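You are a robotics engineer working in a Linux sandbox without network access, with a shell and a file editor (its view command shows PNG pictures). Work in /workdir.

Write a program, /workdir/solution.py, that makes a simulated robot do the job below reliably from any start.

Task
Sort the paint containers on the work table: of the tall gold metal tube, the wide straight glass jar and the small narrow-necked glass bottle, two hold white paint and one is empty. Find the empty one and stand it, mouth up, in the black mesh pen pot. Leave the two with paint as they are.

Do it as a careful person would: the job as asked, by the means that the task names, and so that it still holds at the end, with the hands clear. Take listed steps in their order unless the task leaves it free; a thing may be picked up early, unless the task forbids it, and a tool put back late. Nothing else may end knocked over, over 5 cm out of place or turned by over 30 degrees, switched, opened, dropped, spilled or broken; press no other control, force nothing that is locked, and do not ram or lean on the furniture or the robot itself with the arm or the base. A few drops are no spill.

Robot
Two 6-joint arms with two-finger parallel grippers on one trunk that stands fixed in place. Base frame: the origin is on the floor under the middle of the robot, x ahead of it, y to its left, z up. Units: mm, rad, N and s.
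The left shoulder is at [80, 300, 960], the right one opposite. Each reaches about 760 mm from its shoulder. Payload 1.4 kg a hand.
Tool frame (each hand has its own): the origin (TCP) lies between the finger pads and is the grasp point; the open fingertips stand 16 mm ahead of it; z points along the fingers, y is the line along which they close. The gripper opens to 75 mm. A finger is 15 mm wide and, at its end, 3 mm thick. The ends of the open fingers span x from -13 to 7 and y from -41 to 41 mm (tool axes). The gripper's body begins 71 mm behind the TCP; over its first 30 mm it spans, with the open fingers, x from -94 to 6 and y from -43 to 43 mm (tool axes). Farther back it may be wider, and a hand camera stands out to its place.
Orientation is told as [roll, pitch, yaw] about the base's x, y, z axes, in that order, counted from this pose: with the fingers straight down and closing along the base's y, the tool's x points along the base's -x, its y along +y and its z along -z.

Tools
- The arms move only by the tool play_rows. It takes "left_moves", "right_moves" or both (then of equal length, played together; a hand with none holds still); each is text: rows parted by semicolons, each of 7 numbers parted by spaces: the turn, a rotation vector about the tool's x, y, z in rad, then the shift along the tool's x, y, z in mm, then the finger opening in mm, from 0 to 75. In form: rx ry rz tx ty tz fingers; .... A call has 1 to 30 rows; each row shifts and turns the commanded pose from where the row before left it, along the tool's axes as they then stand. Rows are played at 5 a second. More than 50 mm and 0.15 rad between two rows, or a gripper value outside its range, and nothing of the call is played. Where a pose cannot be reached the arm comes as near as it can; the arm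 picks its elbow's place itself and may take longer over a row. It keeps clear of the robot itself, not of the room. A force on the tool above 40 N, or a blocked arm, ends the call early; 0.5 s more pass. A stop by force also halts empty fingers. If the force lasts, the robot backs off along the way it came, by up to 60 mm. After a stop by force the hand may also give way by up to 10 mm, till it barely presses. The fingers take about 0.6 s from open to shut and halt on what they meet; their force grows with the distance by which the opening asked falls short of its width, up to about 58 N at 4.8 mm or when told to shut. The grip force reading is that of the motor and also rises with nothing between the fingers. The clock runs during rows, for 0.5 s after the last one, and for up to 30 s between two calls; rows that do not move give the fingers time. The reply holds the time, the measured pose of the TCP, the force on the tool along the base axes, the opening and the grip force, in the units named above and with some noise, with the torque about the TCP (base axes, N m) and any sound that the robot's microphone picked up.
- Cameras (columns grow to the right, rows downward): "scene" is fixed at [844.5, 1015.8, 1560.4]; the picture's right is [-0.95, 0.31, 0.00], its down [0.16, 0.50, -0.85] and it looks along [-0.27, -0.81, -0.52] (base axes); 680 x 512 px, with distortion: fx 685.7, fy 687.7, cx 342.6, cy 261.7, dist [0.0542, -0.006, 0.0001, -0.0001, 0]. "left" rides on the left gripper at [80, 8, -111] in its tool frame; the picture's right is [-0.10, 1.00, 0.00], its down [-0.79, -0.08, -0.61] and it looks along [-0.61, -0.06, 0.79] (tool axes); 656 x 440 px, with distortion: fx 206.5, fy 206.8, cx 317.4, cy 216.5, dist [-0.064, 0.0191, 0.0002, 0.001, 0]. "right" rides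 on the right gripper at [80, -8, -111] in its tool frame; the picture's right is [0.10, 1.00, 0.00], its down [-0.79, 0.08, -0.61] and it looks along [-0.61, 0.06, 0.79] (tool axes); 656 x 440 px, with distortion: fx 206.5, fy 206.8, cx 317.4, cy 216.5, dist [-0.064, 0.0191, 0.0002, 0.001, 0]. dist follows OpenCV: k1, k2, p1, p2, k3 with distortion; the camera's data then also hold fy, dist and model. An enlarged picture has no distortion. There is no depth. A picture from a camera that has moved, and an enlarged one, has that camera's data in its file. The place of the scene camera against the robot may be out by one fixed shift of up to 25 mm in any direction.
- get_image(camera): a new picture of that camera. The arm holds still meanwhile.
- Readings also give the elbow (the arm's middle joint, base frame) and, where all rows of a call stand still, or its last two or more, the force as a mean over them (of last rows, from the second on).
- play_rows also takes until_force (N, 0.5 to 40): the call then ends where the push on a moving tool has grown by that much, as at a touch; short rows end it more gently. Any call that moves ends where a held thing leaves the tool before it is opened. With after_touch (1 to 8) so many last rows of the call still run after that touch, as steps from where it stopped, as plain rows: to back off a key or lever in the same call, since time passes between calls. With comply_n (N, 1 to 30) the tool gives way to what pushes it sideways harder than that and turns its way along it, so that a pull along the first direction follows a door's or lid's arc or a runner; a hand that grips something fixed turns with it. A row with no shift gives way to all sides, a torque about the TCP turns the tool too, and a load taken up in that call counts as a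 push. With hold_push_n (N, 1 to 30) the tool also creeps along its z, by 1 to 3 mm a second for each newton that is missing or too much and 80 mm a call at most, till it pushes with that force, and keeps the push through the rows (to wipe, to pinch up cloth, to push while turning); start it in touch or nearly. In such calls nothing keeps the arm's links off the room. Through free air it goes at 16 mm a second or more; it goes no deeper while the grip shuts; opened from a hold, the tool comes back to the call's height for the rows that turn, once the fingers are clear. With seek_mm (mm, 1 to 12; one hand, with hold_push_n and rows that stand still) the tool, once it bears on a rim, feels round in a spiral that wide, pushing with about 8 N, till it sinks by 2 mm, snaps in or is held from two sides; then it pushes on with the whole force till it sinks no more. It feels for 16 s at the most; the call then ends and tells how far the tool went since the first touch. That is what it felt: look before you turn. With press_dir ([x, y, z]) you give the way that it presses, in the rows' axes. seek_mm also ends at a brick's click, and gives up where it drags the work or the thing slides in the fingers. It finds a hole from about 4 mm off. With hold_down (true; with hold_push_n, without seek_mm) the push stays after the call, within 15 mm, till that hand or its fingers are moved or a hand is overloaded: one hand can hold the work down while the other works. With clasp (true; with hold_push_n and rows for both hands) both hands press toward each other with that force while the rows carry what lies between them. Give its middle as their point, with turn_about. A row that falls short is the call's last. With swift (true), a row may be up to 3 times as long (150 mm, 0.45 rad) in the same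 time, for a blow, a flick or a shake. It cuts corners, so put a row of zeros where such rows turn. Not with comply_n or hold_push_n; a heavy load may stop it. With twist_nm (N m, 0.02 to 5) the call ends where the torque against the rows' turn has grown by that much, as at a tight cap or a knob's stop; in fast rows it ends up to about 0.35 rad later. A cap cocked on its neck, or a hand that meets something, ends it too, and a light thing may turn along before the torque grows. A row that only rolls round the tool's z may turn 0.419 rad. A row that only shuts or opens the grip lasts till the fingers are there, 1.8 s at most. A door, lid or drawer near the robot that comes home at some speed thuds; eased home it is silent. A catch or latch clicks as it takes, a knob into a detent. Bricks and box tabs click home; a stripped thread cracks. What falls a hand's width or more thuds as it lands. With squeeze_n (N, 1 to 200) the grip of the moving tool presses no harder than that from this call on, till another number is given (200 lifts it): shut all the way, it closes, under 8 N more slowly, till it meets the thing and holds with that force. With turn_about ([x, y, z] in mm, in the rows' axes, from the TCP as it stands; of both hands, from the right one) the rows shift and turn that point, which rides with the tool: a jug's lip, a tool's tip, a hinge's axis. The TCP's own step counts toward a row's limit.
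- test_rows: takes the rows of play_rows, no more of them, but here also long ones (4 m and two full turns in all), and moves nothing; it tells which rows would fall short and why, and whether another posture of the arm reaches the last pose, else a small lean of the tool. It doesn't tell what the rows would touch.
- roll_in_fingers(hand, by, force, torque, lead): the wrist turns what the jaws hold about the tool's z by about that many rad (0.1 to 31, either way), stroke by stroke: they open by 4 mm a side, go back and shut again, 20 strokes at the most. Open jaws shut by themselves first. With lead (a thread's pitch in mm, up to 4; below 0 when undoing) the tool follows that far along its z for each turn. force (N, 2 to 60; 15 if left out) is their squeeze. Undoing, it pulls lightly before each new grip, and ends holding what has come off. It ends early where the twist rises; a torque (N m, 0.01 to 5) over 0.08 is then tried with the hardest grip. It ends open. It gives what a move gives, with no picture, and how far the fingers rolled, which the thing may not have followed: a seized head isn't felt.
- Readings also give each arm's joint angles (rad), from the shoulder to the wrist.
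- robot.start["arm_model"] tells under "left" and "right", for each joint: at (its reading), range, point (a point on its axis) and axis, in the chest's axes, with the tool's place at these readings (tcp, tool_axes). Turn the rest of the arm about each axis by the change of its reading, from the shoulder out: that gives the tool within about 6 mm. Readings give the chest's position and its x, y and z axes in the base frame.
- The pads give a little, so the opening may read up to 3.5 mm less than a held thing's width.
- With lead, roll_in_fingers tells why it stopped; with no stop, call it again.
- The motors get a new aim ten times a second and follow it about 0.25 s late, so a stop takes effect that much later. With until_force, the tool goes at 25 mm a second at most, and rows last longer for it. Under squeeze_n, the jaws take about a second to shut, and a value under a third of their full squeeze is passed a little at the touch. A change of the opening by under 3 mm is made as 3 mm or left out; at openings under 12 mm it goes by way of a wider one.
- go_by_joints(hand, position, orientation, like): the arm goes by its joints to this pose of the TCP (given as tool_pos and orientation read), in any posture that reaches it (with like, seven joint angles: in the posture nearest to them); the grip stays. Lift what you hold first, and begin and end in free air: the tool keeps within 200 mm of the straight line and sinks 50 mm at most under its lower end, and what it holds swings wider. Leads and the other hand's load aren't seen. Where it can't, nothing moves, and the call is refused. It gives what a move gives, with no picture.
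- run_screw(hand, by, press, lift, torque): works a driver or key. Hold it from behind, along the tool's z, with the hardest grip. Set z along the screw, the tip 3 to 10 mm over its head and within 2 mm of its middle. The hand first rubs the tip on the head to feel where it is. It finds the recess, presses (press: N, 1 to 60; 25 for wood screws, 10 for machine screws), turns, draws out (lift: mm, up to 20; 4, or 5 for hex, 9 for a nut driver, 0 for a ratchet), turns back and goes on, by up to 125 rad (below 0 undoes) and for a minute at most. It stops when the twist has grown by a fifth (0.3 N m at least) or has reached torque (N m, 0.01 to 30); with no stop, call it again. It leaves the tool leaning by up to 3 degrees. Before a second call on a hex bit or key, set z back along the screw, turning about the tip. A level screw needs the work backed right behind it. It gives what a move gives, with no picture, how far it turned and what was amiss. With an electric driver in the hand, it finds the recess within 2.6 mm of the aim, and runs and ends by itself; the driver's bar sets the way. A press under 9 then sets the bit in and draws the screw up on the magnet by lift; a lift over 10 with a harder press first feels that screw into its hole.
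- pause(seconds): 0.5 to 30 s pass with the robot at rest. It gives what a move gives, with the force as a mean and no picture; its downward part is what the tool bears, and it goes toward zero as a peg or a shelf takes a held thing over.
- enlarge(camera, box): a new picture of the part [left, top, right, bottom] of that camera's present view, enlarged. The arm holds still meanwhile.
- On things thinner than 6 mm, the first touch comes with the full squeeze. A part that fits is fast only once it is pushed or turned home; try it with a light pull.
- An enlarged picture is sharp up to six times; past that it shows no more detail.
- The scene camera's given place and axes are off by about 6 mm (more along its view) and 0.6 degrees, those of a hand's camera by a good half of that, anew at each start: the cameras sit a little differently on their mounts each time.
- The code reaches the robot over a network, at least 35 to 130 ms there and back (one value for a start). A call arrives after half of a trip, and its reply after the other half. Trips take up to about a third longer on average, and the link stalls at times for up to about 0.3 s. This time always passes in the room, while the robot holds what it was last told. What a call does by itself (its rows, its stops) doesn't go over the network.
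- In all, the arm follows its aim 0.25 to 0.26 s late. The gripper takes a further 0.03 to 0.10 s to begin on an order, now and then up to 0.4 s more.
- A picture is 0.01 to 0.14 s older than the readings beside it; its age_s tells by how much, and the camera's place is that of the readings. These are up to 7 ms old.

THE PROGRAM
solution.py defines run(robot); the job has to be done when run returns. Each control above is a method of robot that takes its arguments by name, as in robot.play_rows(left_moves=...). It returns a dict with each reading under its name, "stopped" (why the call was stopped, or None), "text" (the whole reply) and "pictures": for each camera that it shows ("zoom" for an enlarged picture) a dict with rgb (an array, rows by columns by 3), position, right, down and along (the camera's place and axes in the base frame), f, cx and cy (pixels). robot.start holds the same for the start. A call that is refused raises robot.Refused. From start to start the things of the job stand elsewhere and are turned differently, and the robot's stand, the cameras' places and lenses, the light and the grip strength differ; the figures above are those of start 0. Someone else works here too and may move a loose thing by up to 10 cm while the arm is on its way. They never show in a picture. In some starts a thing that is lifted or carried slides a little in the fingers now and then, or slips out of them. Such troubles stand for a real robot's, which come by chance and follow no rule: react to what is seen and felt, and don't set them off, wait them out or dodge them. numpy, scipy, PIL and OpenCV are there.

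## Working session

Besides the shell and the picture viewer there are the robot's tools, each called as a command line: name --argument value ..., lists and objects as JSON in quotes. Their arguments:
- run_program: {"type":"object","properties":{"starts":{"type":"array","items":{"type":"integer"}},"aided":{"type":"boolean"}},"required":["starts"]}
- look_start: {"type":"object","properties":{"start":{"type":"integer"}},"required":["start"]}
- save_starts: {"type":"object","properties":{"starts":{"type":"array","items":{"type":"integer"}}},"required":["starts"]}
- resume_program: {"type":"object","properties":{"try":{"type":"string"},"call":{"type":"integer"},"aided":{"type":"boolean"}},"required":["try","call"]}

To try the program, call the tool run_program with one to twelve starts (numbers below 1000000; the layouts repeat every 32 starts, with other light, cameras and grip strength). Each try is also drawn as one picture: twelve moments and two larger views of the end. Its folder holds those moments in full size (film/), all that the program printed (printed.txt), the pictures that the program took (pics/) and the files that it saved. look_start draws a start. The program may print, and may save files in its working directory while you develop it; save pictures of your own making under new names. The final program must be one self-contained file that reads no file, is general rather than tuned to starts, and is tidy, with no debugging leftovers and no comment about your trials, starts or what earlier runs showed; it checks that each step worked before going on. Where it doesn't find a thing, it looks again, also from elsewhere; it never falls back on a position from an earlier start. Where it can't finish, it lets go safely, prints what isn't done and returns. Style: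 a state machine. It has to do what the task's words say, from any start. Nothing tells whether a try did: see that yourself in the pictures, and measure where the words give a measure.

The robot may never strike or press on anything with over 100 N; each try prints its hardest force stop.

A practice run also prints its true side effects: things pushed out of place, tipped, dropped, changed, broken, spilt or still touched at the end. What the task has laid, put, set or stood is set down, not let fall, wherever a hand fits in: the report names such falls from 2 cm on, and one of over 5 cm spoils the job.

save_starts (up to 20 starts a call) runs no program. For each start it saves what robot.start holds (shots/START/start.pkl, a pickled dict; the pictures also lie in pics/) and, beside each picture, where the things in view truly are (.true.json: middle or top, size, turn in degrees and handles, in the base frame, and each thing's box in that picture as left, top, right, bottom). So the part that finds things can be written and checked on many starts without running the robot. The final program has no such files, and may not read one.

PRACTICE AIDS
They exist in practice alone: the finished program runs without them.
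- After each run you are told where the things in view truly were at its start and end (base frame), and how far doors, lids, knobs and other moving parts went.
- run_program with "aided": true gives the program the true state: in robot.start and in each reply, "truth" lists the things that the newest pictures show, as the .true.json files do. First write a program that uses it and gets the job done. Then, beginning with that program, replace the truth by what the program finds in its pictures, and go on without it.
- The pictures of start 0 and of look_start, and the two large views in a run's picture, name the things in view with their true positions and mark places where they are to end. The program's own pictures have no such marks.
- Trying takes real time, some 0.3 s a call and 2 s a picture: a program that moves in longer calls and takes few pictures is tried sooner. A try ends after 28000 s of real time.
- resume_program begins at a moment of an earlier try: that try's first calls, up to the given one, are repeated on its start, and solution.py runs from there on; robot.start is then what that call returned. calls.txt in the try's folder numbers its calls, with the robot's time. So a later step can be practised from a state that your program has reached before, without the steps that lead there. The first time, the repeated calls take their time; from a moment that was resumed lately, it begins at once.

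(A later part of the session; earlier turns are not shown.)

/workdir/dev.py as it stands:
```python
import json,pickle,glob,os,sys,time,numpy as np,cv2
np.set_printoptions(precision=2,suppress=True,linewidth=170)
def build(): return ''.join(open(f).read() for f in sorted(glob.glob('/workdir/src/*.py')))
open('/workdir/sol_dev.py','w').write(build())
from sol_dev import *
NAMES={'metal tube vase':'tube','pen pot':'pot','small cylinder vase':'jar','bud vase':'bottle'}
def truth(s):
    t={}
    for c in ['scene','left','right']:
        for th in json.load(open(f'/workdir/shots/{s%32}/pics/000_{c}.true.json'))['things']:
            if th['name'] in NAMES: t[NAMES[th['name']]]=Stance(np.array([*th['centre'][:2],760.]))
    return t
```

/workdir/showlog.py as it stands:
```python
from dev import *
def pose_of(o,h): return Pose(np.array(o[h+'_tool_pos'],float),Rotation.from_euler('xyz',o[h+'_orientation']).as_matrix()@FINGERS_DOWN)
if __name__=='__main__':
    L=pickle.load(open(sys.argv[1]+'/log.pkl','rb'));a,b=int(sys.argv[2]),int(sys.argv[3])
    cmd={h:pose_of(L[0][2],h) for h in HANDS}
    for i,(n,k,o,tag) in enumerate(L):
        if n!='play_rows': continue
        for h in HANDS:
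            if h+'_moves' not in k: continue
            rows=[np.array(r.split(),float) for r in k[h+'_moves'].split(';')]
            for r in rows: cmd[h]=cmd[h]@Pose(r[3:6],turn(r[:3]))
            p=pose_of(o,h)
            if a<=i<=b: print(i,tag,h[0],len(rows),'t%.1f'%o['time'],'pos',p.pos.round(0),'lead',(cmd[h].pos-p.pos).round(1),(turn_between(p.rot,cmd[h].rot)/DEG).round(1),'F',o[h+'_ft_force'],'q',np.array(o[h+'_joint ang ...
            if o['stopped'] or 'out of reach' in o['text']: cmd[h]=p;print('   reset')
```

run_program --starts '[1,2,4,8,18,20,27,36]' --aided true

```text
start 1: the program ran to its end; ended at 42 s after 64 calls; force stops 0; side effects: none; picture: runs/006_start1/film.png
truly, at the start (base frame, mm): metal tube vase middle [668.0, 86.0, 865.0], turned -173.0 degrees; pen pot middle [637.0, -123.0, 809.0], turned 90.0 degrees; bud vase middle [487.0, -109.0, 835.0], turned -80.0 degrees; small cylinder vase middle [542.0, 118.0, 837.0], turned 167.0 degrees; stapler arm middle [600.0, -301.0, 801.0], turned to -0.0 degrees (shut 0.0, open 9.0); stapler middle [600.0, -300.0, 776.0], turned -96.0 degrees; tape dispenser middle [690.0, -300.0, 796.0], turned -80.0 degrees; message card middle [670.0, 170.0, 760.0], its own corners [[729.0, 214.0, 760.0], [603.0, 201.0, 760.0], [611.0, 126.0, 760.0], [737.0, 139.0, 760.0]], 100% lying open; small spray bottle middle [830.0, -320.0, 872.0], turned -180.0 degrees; ball of twine middle [810.0, -170.0, 795.0], turned -90.0 degrees
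truly, at the end (base frame, mm): metal tube vase middle [637.0, -126.0, 869.0], turned -161.0 degrees; pen pot middle [637.0, -123.0, 809.0], turned 90.0 degrees; bud vase middle [487.0, -109.0, 835.0], turned -80.0 degrees; small cylinder vase middle [542.0, 118.0, 837.0], turned 167.0 degrees; stapler arm middle [600.0, -301.0, 801.0], turned to -0.0 degrees (shut 0.0, open 9.0); stapler middle [600.0, -300.0, 776.0], turned -96.0 degrees; ball of twine middle [810.0, -170.0, 795.0], turned -90.0 degrees; message card middle [670.0, 170.0, 760.0], its own corners [[729.0, 214.0, 760.0], [603.0, 201.0, 760.0], [611.0, 126.0, 760.0], [737.0, 139.0, 760.0]], 100% lying open; tape dispenser middle [690.0, -300.0, 796.0], turned -80.0 degrees; small spray bottle middle [830.0, -320.0, 872.0], turned -180.0 degrees; small spray bottle trigger middle [861.0, -320.0, 940.0], turned to -0.0 degrees (shut 0.0, open 20.0)
truly, parts that move: stapler arm turns from 0 (shut) to 9 (open) degrees: -0 at the start, -0 to -0 on the way, -0 at the end; small spray bottle trigger turns from 0 (shut) to 20 (open) degrees: -0 at the start, -0 to -0 on the way, -0 at the end
left 14.999999999999998 planned centre in hand [64.7  0.   9.3]

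start 2: the program crashed; ended at 25 s after 31 calls; force stops 0; side effects: none; picture: runs/006_start2/film.png
truly, at the start (base frame, mm): metal tube vase middle [581.0, 75.0, 865.0], turned 175.0 degrees; pen pot middle [729.0, 31.0, 809.0], turned 148.0 degrees; bud vase middle [485.0, -120.0, 835.0], turned 55.0 degrees; small cylinder vase middle [589.0, 295.0, 837.0], turned -34.0 degrees; stapler arm middle [650.0, -201.0, 801.0], turned to -0.0 degrees (shut 0.0, open 9.0); stapler middle [650.0, -200.0, 776.0], turned -96.0 degrees; message card middle [720.0, 270.0, 760.0], its own corners [[779.0, 314.0, 760.0], [653.0, 301.0, 760.0], [661.0, 226.0, 760.0], [787.0, 239.0, 760.0]], 100% lying open; tape dispenser middle [740.0, -200.0, 796.0], turned -80.0 degrees
truly, at the end (base frame, mm): metal tube vase middle [561.0, 96.0, 866.0], turned 178.0 degrees; pen pot middle [729.0, 31.0, 809.0], turned 148.0 degrees; bud vase middle [485.0, -120.0, 835.0], turned 55.0 degrees; small cylinder vase middle [589.0, 295.0, 837.0], turned -34.0 degrees; stapler arm middle [650.0, -201.0, 801.0], turned to -0.0 degrees (shut 0.0, open 9.0); stapler middle [650.0, -200.0, 776.0], turned -96.0 degrees; message card middle [720.0, 270.0, 760.0], its own corners [[779.0, 314.0, 760.0], [653.0, 301.0, 760.0], [661.0, 226.0, 760.0], [787.0, 239.0, 760.0]], 100% lying open; tape dispenser middle [740.0, -200.0, 796.0], turned -80.0 degrees; ball of twine middle [860.0, -70.0, 795.0], turned -90.0 degrees; small spray bottle middle [880.0, -220.0, 872.0], turned -180.0 degrees; small spray bottle trigger middle [911.0, -220.0, 940.0], turned to -0.0 degrees (shut 0.0, open 20.0)
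truly, parts that move: stapler arm turns from 0 (shut) to 9 (open) degrees: -0 at the start, -0 to -0 on the way, -0 at the end; small spray bottle trigger turns from 0 (shut) to 20 (open) degrees: -0 at the start, -0 to -0 on the way, -0 at the end
left 20.0 planned centre in hand [63.   0.  14.9]
   STOPPED 31 stopped in row 8 (left hand): the held thing left the tool; the commanded pose is now the measured one
Traceback (most recent call last):
  File "solution.py", line 497, in run
    try: aided(r)
         ~~~~~^^^
  File "solution.py", line 542, in aided
    r.tag='hover';rig.travel(hand,plan_route(hand,rig.pose(hand),h,around(hand).without('tube'),grip)[1],18);rig.settle(hand,h,grip.foot)
                  ~~~~~~~~~~^^^^^^^^^^^^^^^^^^^^^^^^^^^^^^^^^^^^^^^^^^^^^^^^^^^^^^^^^^^^^^^^^^^^^^^^^^^^^^^^
  File "solution.py", line 441, in travel
    self.play({hand: poses[:-1] + [before.toward(poses[-1], s) for s in (0.6, 0.9, 1)]})
    ~~~~~~~~~^^^^^^^^^^^^^^^^^^^^^^^^^^^^^^^^^^^^^^^^^^^^^^^^^^^^^^^^^^^^^^^^^^^^^^^^^^^
  File "solution.py", line 435, in play
    raise Stopped(reply["stopped"])
<run_path>.Stopped: stopped in row 8 (left hand): the held thing left the tool; the commanded pose is now the measured one

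start 4: the program ran to its end; ended at 35 s after 59 calls; force stops 0; side effects: none; picture: runs/006_start4/film.png
truly, at the start (base frame, mm): metal tube vase middle [493.0, 95.0, 865.0], turned -56.0 degrees; pen pot middle [609.0, 25.0, 809.0], turned 140.0 degrees; bud vase middle [493.0, -19.0, 835.0], turned 21.0 degrees; small cylinder vase middle [560.0, 230.0, 837.0], turned 42.0 degrees; stapler arm middle [650.0, -301.0, 801.0], turned to -0.0 degrees (shut 0.0, open 9.0); stapler middle [650.0, -300.0, 776.0], turned -96.0 degrees; tape dispenser middle [740.0, -300.0, 796.0], turned -80.0 degrees; message card middle [720.0, 170.0, 760.0], its own corners [[779.0, 214.0, 760.0], [653.0, 201.0, 760.0], [661.0, 126.0, 760.0], [787.0, 139.0, 760.0]], 100% lying open
truly, at the end (base frame, mm): metal tube vase middle [606.0, 22.0, 869.0], turned -28.0 degrees; pen pot middle [609.0, 25.0, 809.0], turned 140.0 degrees; bud vase middle [493.0, -19.0, 835.0], turned 21.0 degrees; small cylinder vase middle [560.0, 230.0, 837.0], turned 42.0 degrees; message card middle [720.0, 170.0, 760.0], its own corners [[779.0, 214.0, 760.0], [653.0, 201.0, 760.0], [661.0, 126.0, 760.0], [787.0, 139.0, 760.0]], 100% lying open; stapler arm middle [650.0, -301.0, 801.0], turned to -0.0 degrees (shut 0.0, open 9.0); stapler middle [650.0, -300.0, 776.0], turned -96.0 degrees; tape dispenser middle [740.0, -300.0, 796.0], turned -80.0 degrees; ball of twine middle [860.0, -170.0, 795.0], turned -90.0 degrees; small spray bottle middle [880.0, -320.0, 872.0], turned -180.0 degrees; coin middle [880.0, 260.0, 761.0], turned -90.0 degrees; small spray bottle trigger middle [911.0, -320.0, 940.0], turned to -0.0 degrees (shut 0.0, open 20.0)
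truly, parts that move: stapler arm turns from 0 (shut) to 9 (open) degrees: -0 at the start, -0 to -0 on the way, -0 at the end; small spray bottle trigger turns from 0 (shut) to 20 (open) degrees: -0 at the start, -0 to -0 on the way, -0 at the end
left 20.0 planned centre in hand [63.   0.  14.9]

start 8: the program ran to its end; ended at 38 s after 60 calls; force stops 0; side effects: none; picture: runs/006_start8/film.png
truly, at the start (base frame, mm): metal tube vase middle [584.0, 277.0, 865.0], turned 139.0 degrees; pen pot middle [687.0, -50.0, 809.0], turned 11.0 degrees; bud vase middle [487.0, 12.0, 835.0], turned 0.0 degrees; small cylinder vase middle [501.0, 161.0, 837.0], turned -137.0 degrees; stapler arm middle [650.0, -201.0, 801.0], turned to -0.0 degrees (shut 0.0, open 9.0); stapler middle [650.0, -200.0, 776.0], turned -96.0 degrees; message card middle [720.0, 270.0, 760.0], its own corners [[779.0, 314.0, 760.0], [653.0, 301.0, 760.0], [661.0, 226.0, 760.0], [787.0, 239.0, 760.0]], 100% lying open; tape dispenser middle [740.0, -200.0, 796.0], turned -80.0 degrees
truly, at the end (base frame, mm): metal tube vase middle [691.0, -46.0, 869.0], turned 133.0 degrees; pen pot middle [687.0, -50.0, 809.0], turned 11.0 degrees; bud vase middle [487.0, 12.0, 835.0], turned 0.0 degrees; small cylinder vase middle [501.0, 161.0, 837.0], turned -137.0 degrees; stapler arm middle [650.0, -201.0, 801.0], turned to -0.0 degrees (shut 0.0, open 9.0); stapler middle [650.0, -200.0, 776.0], turned -96.0 degrees; tape dispenser middle [740.0, -200.0, 796.0], turned -80.0 degrees; ball of twine middle [860.0, -70.0, 795.0], turned -90.0 degrees; small spray bottle middle [880.0, -220.0, 872.0], turned -180.0 degrees; message card middle [720.0, 270.0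, 760.0], its own corners [[779.0, 314.0, 760.0], [653.0, 301.0, 760.0], [661.0, 226.0, 760.0], [787.0, 239.0, 760.0]], 100% lying open; small spray bottle trigger middle [911.0, -220.0, 940.0], turned to -0.0 degrees (shut 0.0, open 20.0)
truly, parts that move: stapler arm turns from 0 (shut) to 9 (open) degrees: -0 at the start, -0 to -0 on the way, -0 at the end; small spray bottle trigger turns from 0 (shut) to 20 (open) degrees: -0 at the start, -0 to -0 on the way, -0 at the end
left 10.0 planned centre in hand [66.   0.   3.6]

start 18: the program ran to its end; ended at 42 s after 62 calls; force stops 0; side effects: none; picture: runs/006_start18/film.png
truly, at the start (base frame, mm): metal tube vase middle [609.0, 173.0, 865.0], turned 9.0 degrees; pen pot middle [624.0, -79.0, 809.0], turned -69.0 degrees; bud vase middle [484.0, -113.0, 835.0], turned 116.0 degrees; small cylinder vase middle [506.0, 158.0, 837.0], turned 43.0 degrees; stapler arm middle [650.0, -251.0, 801.0], turned to -0.0 degrees (shut 0.0, open 9.0); stapler middle [650.0, -250.0, 776.0], turned -96.0 degrees; message card middle [720.0, 220.0, 760.0], its own corners [[779.0, 264.0, 760.0], [653.0, 251.0, 760.0], [661.0, 176.0, 760.0], [787.0, 189.0, 760.0]], 100% lying open; tape dispenser middle [740.0, -250.0, 796.0], turned -80.0 degrees
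truly, at the end (base frame, mm): metal tube vase middle [627.0, -74.0, 869.0], turned 26.0 degrees; pen pot middle [624.0, -79.0, 809.0], turned -69.0 degrees; bud vase middle [484.0, -113.0, 835.0], turned 116.0 degrees; small cylinder vase middle [506.0, 158.0, 837.0], turned 43.0 degrees; stapler arm middle [650.0, -251.0, 801.0], turned to -0.0 degrees (shut 0.0, open 9.0); stapler middle [650.0, -250.0, 776.0], turned -96.0 degrees; tape dispenser middle [740.0, -250.0, 796.0], turned -80.0 degrees; ball of twine middle [860.0, -120.0, 795.0], turned -90.0 degrees; message card middle [720.0, 220.0, 760.0], its own corners [[779.0, 264.0, 760.0], [653.0, 251.0, 760.0], [661.0, 176.0, 760.0], [787.0, 189.0, 760.0]], 100% lying open; small spray bottle middle [880.0, -270.0, 872.0], turned -180.0 degrees; small spray bottle trigger middle [911.0, -270.0, 940.0], turned to -0.0 degrees (shut 0.0, open 20.0)
truly, parts that move: stapler arm turns from 0 (shut) to 9 (open) degrees: -0 at the start, -0 to -0 on the way, -0 at the end; small spray bottle trigger turns from 0 (shut) to 20 (open) degrees: -0 at the start, -0 to -0 on the way, -0 at the end
left 29.999999999999996 planned centre in hand [58.   0.  25.5]

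start 20: the program ran to its end; ended at 43 s after 61 calls; force stops 0; side effects: none; picture: runs/006_start20/film.png
truly, at the start (base frame, mm): metal tube vase middle [699.0, 159.0, 865.0], turned -64.0 degrees; pen pot middle [705.0, -16.0, 809.0], turned -121.0 degrees; bud vase middle [539.0, 10.0, 835.0], turned -38.0 degrees; small cylinder vase middle [573.0, 255.0, 837.0], turned 64.0 degrees; stapler arm middle [700.0, -201.0, 801.0], turned to -0.0 degrees (shut 0.0, open 9.0); stapler middle [700.0, -200.0, 776.0], turned -96.0 degrees; message card middle [770.0, 270.0, 760.0], its own corners [[829.0, 314.0, 760.0], [703.0, 301.0, 760.0], [711.0, 226.0, 760.0], [837.0, 239.0, 760.0]], 100% lying open; tape dispenser middle [790.0, -200.0, 796.0], turned -80.0 degrees
truly, at the end (base frame, mm): metal tube vase middle [711.0, -16.0, 869.0], turned -114.0 degrees; pen pot middle [705.0, -16.0, 809.0], turned -121.0 degrees; bud vase middle [539.0, 10.0, 835.0], turned -38.0 degrees; small cylinder vase middle [573.0, 255.0, 837.0], turned 64.0 degrees; stapler arm middle [700.0, -201.0, 801.0], turned to -0.0 degrees (shut 0.0, open 9.0); stapler middle [700.0, -200.0, 776.0], turned -96.0 degrees; message card middle [770.0, 270.0, 760.0], its own corners [[829.0, 314.0, 760.0], [703.0, 301.0, 760.0], [711.0, 226.0, 760.0], [837.0, 239.0, 760.0]], 100% lying open; ball of twine middle [910.0, -70.0, 795.0], turned -90.0 degrees; tape dispenser middle [790.0, -200.0, 796.0], turned -80.0 degrees; small spray bottle middle [930.0, -220.0, 872.0], turned -180.0 degrees; small spray bottle trigger middle [961.0, -220.0, 940.0], turned to -0.0 degrees (shut 0.0, open 20.0)
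truly, parts that move: stapler arm turns from 0 (shut) to 9 (open) degrees: -0 at the start, -0 to -0 on the way, -0 at the end; small spray bottle trigger turns from 0 (shut) to 20 (open) degrees: -0 at the start, -0 to -0 on the way, -0 at the end
left 14.999999999999998 planned centre in hand [64.7  0.   9.3]
   TEXT 54 left hand out of reach, approached as far as the arm can: row 1 (row 1: the arm can't take that pose from this posture; short by 0.0 mm and 0.052 rad)

start 27: the program ran to its end; ended at 43 s after 61 calls; force stops 0; side effects: none; picture: runs/006_start27/film.png
truly, at the start (base frame, mm): metal tube vase middle [721.0, 4.0, 865.0], turned 44.0 degrees; pen pot middle [611.0, -20.0, 809.0], turned -150.0 degrees; bud vase middle [499.0, 22.0, 835.0], turned 18.0 degrees; small cylinder vase middle [550.0, 194.0, 837.0], turned -27.0 degrees; stapler arm middle [650.0, -251.0, 801.0], turned to -0.0 degrees (shut 0.0, open 9.0); stapler middle [650.0, -250.0, 776.0], turned -96.0 degrees; message card middle [720.0, 220.0, 760.0], its own corners [[779.0, 264.0, 760.0], [653.0, 251.0, 760.0], [661.0, 176.0, 760.0], [787.0, 189.0, 760.0]], 100% lying open; tape dispenser middle [740.0, -250.0, 796.0], turned -80.0 degrees
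truly, at the end (base frame, mm): metal tube vase middle [611.0, -7.0, 869.0], turned 91.0 degrees; pen pot middle [611.0, -15.0, 809.0], turned -150.0 degrees; bud vase middle [499.0, 22.0, 835.0], turned 18.0 degrees; small cylinder vase middle [550.0, 194.0, 837.0], turned -27.0 degrees; stapler arm middle [650.0, -251.0, 801.0], turned to -0.0 degrees (shut 0.0, open 9.0); stapler middle [650.0, -250.0, 776.0], turned -96.0 degrees; tape dispenser middle [740.0, -250.0, 796.0], turned -80.0 degrees; ball of twine middle [860.0, -120.0, 795.0], turned -90.0 degrees; message card middle [720.0, 220.0, 760.0], its own corners [[779.0, 264.0, 760.0], [653.0, 251.0, 760.0], [661.0, 176.0, 760.0], [787.0, 189.0, 760.0]], 100% lying open; small spray bottle middle [880.0, -270.0, 872.0], turned -180.0 degrees; small spray bottle trigger middle [911.0, -270.0, 940.0], turned to -0.0 degrees (shut 0.0, open 20.0)
truly, parts that move: stapler arm turns from 0 (shut) to 9 (open) degrees: -0 at the start, -0 to -0 on the way, -0 at the end; small spray bottle trigger turns from 0 (shut) to 20 (open) degrees: -0 at the start, -0 to -0 on the way, -0 at the end
left 5.0 planned centre in hand [66.7  0.  -2.2]

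start 36: the program ran to its end; ended at 39 s after 60 calls; force stops 0; side effects: none; picture: runs/006_start36/film.png
truly, at the start (base frame, mm): metal tube vase middle [493.0, 95.0, 865.0], turned -56.0 degrees; pen pot middle [609.0, 25.0, 809.0], turned 140.0 degrees; bud vase middle [493.0, -19.0, 835.0], turned 21.0 degrees; small cylinder vase middle [560.0, 230.0, 837.0], turned 42.0 degrees; stapler arm middle [650.0, -301.0, 801.0], turned to -0.0 degrees (shut 0.0, open 9.0); stapler middle [650.0, -300.0, 776.0], turned -96.0 degrees; tape dispenser middle [740.0, -300.0, 796.0], turned -80.0 degrees; message card middle [720.0, 170.0, 760.0], its own corners [[779.0, 214.0, 760.0], [653.0, 201.0, 760.0], [661.0, 126.0, 760.0], [787.0, 139.0, 760.0]], 100% lying open
truly, at the end (base frame, mm): metal tube vase middle [652.0, 2.0, 869.0], turned -30.0 degrees; pen pot middle [654.0, 7.0, 809.0], turned 150.0 degrees; bud vase middle [493.0, -19.0, 835.0], turned 21.0 degrees; small cylinder vase middle [560.0, 230.0, 837.0], turned 42.0 degrees; stapler arm middle [650.0, -301.0, 801.0], turned to -0.0 degrees (shut 0.0, open 9.0); message card middle [720.0, 170.0, 760.0], its own corners [[779.0, 214.0, 760.0], [653.0, 201.0, 760.0], [661.0, 126.0, 760.0], [787.0, 139.0, 760.0]], 100% lying open; stapler middle [650.0, -300.0, 776.0], turned -96.0 degrees; tape dispenser middle [740.0, -300.0, 796.0], turned -80.0 degrees; ball of twine middle [860.0, -170.0, 795.0], turned -90.0 degrees; coin middle [880.0, 260.0, 761.0], turned -90.0 degrees; small spray bottle middle [880.0, -320.0, 872.0], turned -180.0 degrees; small spray bottle trigger middle [911.0, -320.0, 940.0], turned to -0.0 degrees (shut 0.0, open 20.0)
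truly, parts that move: stapler arm turns from 0 (shut) to 9 (open) degrees: -0 at the start, -0 to -0 on the way, -0 at the end; small spray bottle trigger turns from 0 (shut) to 20 (open) degrees: -0 at the start, -0 to -0 on the way, -0 at the end
left 20.0 planned centre in hand [63.   0.  14.9]
```

```bash
cd /workdir; for s in 2 36; do echo == $s; cut -c1-150 runs/006_start$s/detail.txt; done; python3 showlog.py runs/006_start2 24 40; tail -4 runs/006_start2/calls.txt; for s in 1 4 8 18 20 27; do echo == $s; grep '^closed\|^hover\|^down 0' runs/006_start$s/detail.txt | sed 's/pot \[.*\] open/open/' | cut -c1-130; done
```

```text
== 2
pre t 10.7 tube [581.  75. 865.] tilt 0 in hand [65.4 -0.8 99.8] pot [729.0, 31.0, 809.0] open 74.9 0.0 [-2.0, 2.1, 2.7]
half t 13.7 tube [581.  75. 865.] tilt 0 in hand [63.1 -0.1 55.4] pot [729.0, 31.0, 809.0] open 74.9 0.0 [-5.3, 2.3, -0.5]
at t 17.0 tube [581.  75. 865.] tilt 0 in hand [64.4  1.  13.9] pot [729.0, 31.0, 809.0] open 74.9 0.1 [2.4, 0.1, 2.3]
closed t 19.6 tube [583.  80. 866.] tilt 3 in hand [63.6  6.7 13.2] pot [729.0, 31.0, 809.0] open 45.5 57.8 [-0.4, 1.3, 1.6]
lift t 22.4 tube [565.  85. 866.] tilt 3 in hand [95.3  3.9 14.9] pot [729.0, 31.0, 809.0] open 43.8 57.3 [0.4, -0.1, -3.2]
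== 36
pre t 11.3 tube [493.  95. 865.] tilt 0 in hand [61.2  1.3 99.3] pot [609.0, 25.0, 809.0] open 75.0 0.0 [-1.0, 0.1, 0.8]
half t 14.0 tube [493.  95. 865.] tilt 0 in hand [62.4  0.1 55. ] pot [609.0, 25.0, 809.0] open 75.0 0.1 [-3.3, 1.0, 0.1]
at t 15.5 tube [493.  95. 865.] tilt 0 in hand [63.2  0.2 15.1] pot [609.0, 25.0, 809.0] open 75.0 0.0 [-2.8, 1.1, 0.1]
closed t 18.0 tube [493.  94. 865.] tilt 1 in hand [64.9 -1.5 14.3] pot [609.0, 25.0, 809.0] open 48.5 54.6 [-3.2, 1.0, 0.9]
lift t 20.3 tube [475. 102. 869.] tilt 5 in hand [93.7 -6.6 14.3] pot [609.0, 25.0, 809.0] open 46.9 54.2 [1.7, 0.1, -0.2]
hover t 25.9 tube [598.  26. 967.] tilt 3 in hand [94.2 -3.9 15.2] pot [654.0, 7.0, 809.0] open 46.9 53.8 [0.3, 0.0, 0.2]
down 118 off [-11.2   1.1 -29.4] t 29.0 tube [653.   3. 979.] tilt 3 in hand [96.6 -7.3 15.6] pot [654.0, 7.0, 809.0] open 46.9 53.7 [7.5, -4.1, 0.6]
down 70 off [-13.2  -1.6 -31.7] t 31.3 tube [652.   8. 929.] tilt 3 in hand [96.5 -8.  15.4] pot [654.0, 7.0, 809.0] open 46.9 54.0 [-3.3, 1.1, -4.3]
down 30 off [-13.1  -1.9 -31.4] t 32.8 tube [653.   8. 899.] tilt 3 in hand [96.4 -7.  15.5] pot [654.0, 7.0, 809.0] open 46.9 53.6 [6.4, -4.0, -0.1]
down 0 off [-12.9  -1.3 -31.6] t 34.1 tube [654.   8. 879.] tilt 3 in hand [96.3 -6.8 14.8] pot [654.0, 7.0, 809.0] open 46.9 54.1 [-1.6, 0.6, -0.4]
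open t 36.1 tube [652.   2. 869.] tilt 0 in hand [112.9 -13.1  15.2] pot [654.0, 7.0, 809.0] open 75.0 0.1 [2.9, -2.4, -0.7]
end t 38.4 tube [652.   2. 869.] tilt 0 in hand [120.6 -12.1  97.6] pot [654.0, 7.0, 809.0] open 75.0 0.0 [8.3, -5.2, 1.3]
24 closed l 1 t18.1 pos [589.  70. 931.] lead [-1.5  0.3 -7.4] [ 0.5  0.7 -0. ] F [0.2, -0.1, 1.3] q [ 0.53  1.85 -0.46] room 159 58.1
25 closed l 1 t19.6 pos [589.  70. 930.] lead [-1.3  0.3 -7.1] [ 0.5  0.7 -0.1] F [-0.4, 1.3, 1.6] q [ 0.53  1.85 -0.46] room 159 45.5
28 lift l 5 t22.4 pos [584.  72. 960.] lead [ 3.2 -1.7 13.4] [-0.6 -1.8 -0.1] F [0.4, -0.1, -3.2] q [ 0.46  1.78 -0.28] room 146 43.8
31 hover l 18 t25.2 pos [ 574.   78. 1065.] lead [134.6 -38.9  -4.9] [-3.9 -8.9  1.7] F [0.8, -0.4, 0.4] q [0.3  1.61 0.01] room 117 0.0
   reset
28 22.4 s play_rows
29 22.5 s get_image
30 22.6 s get_image
31 25.2 s play_rows
== 1
closed t 19.4 tube [665.  84. 866.] tilt 3 in hand [64.8 -4.1  9.4] open 45.8 56.8 [-3.5, 0.0, 0.4]
hover t 28.7 tube [ 630. -118.  991.] tilt 6 in hand [70.2 -1.6 13.2] open 45.8 57.0 [-6.4, 4.8, -2.5]
down 0 off [ 0.6 -4.5 -7. ] t 37.0 tube [ 637. -120.  872.] tilt 3 in hand [70.9 -0.3 13.7] open 45.8 57.2 [3.5, -1.6, -0.7]
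== 4
closed t 17.4 tube [494.  95. 865.] tilt 1 in hand [63.5 -1.2 14.5] open 48.5 53.5 [-2.5, 1.4, -0.5]
hover t 24.6 tube [609.  26. 993.] tilt 1 in hand [65.5  0.2 15.2] open 48.5 53.9 [4.1, -1.8, 0.0]
down 0 off [-1.2  0.1 -2.7] t 30.8 tube [608.  24. 869.] tilt 1 in hand [65.4 -0.5 15.3] open 48.5 53.6 [-1.2, 0.7, 2.0]
== 8
closed t 17.2 tube [586. 281. 865.] tilt 1 in hand [65.1  4.6  2.9] open 47.2 49.6 [-0.9, 1.4, 0.9]
hover t 26.8 tube [681. -36. 987.] tilt 6 in hand [73.4  6.6  3.1] open 47.2 50.1 [-5.0, 1.7, -3.4]
down 0 off [ 3.8  7.7 -6.6] t 33.8 tube [685. -47. 871.] tilt 3 in hand [72.3  8.8  2. ] open 47.2 49.8 [-12.4, 6.7, 0.0]
== 18
closed t 19.0 tube [614. 177. 866.] tilt 2 in hand [59.8  6.8 25.5] open 48.0 54.8 [0.3, 1.1, 0.6]
hover t 28.2 tube [614. -62. 988.] tilt 10 in hand [63.8  8.5 27.3] open 47.6 54.2 [-1.9, 2.3, -1.5]
down 0 off [ 4.2  7.5 -6. ] t 37.4 tube [618. -77. 871.] tilt 5 in hand [63.5  8.  27.2] open 47.6 54.8 [-9.3, 5.9, -1.9]
== 20
closed t 18.6 tube [699. 158. 865.] tilt 0 in hand [64.2 -2.1 10. ] open 46.4 57.4 [-4.3, 0.6, 1.2]
hover t 28.6 tube [692. -11. 995.] tilt 10 in hand [64.1 -5.8 14.2] open 46.4 56.9 [-8.2, 2.4, -2.2]
down 0 off [-0.4 -5.9 -1.4] t 36.9 tube [704. -13. 872.] tilt 5 in hand [65.1 -3.5 14. ] open 46.4 57.1 [-11.6, 4.2, -0.5]
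== 27
closed t 19.9 tube [724.   9. 865.] tilt 1 in hand [68.1  6.8 -3.8] open 46.0 51.6 [-1.2, 0.4, 2.2]
hover t 29.6 tube [ 612.  -17. 1000.] tilt 5 in hand [62.9  2.5 -0.4] open 44.8 50.8 [-10.9, 9.5, -3.0]
down 0 off [3.1 6.8 4. ] t 38.1 tube [610. -18. 871.] tilt 5 in hand [63.1  4.6  2. ] open 44.8 50.9 [7.3, -6.7, -2.5]
```

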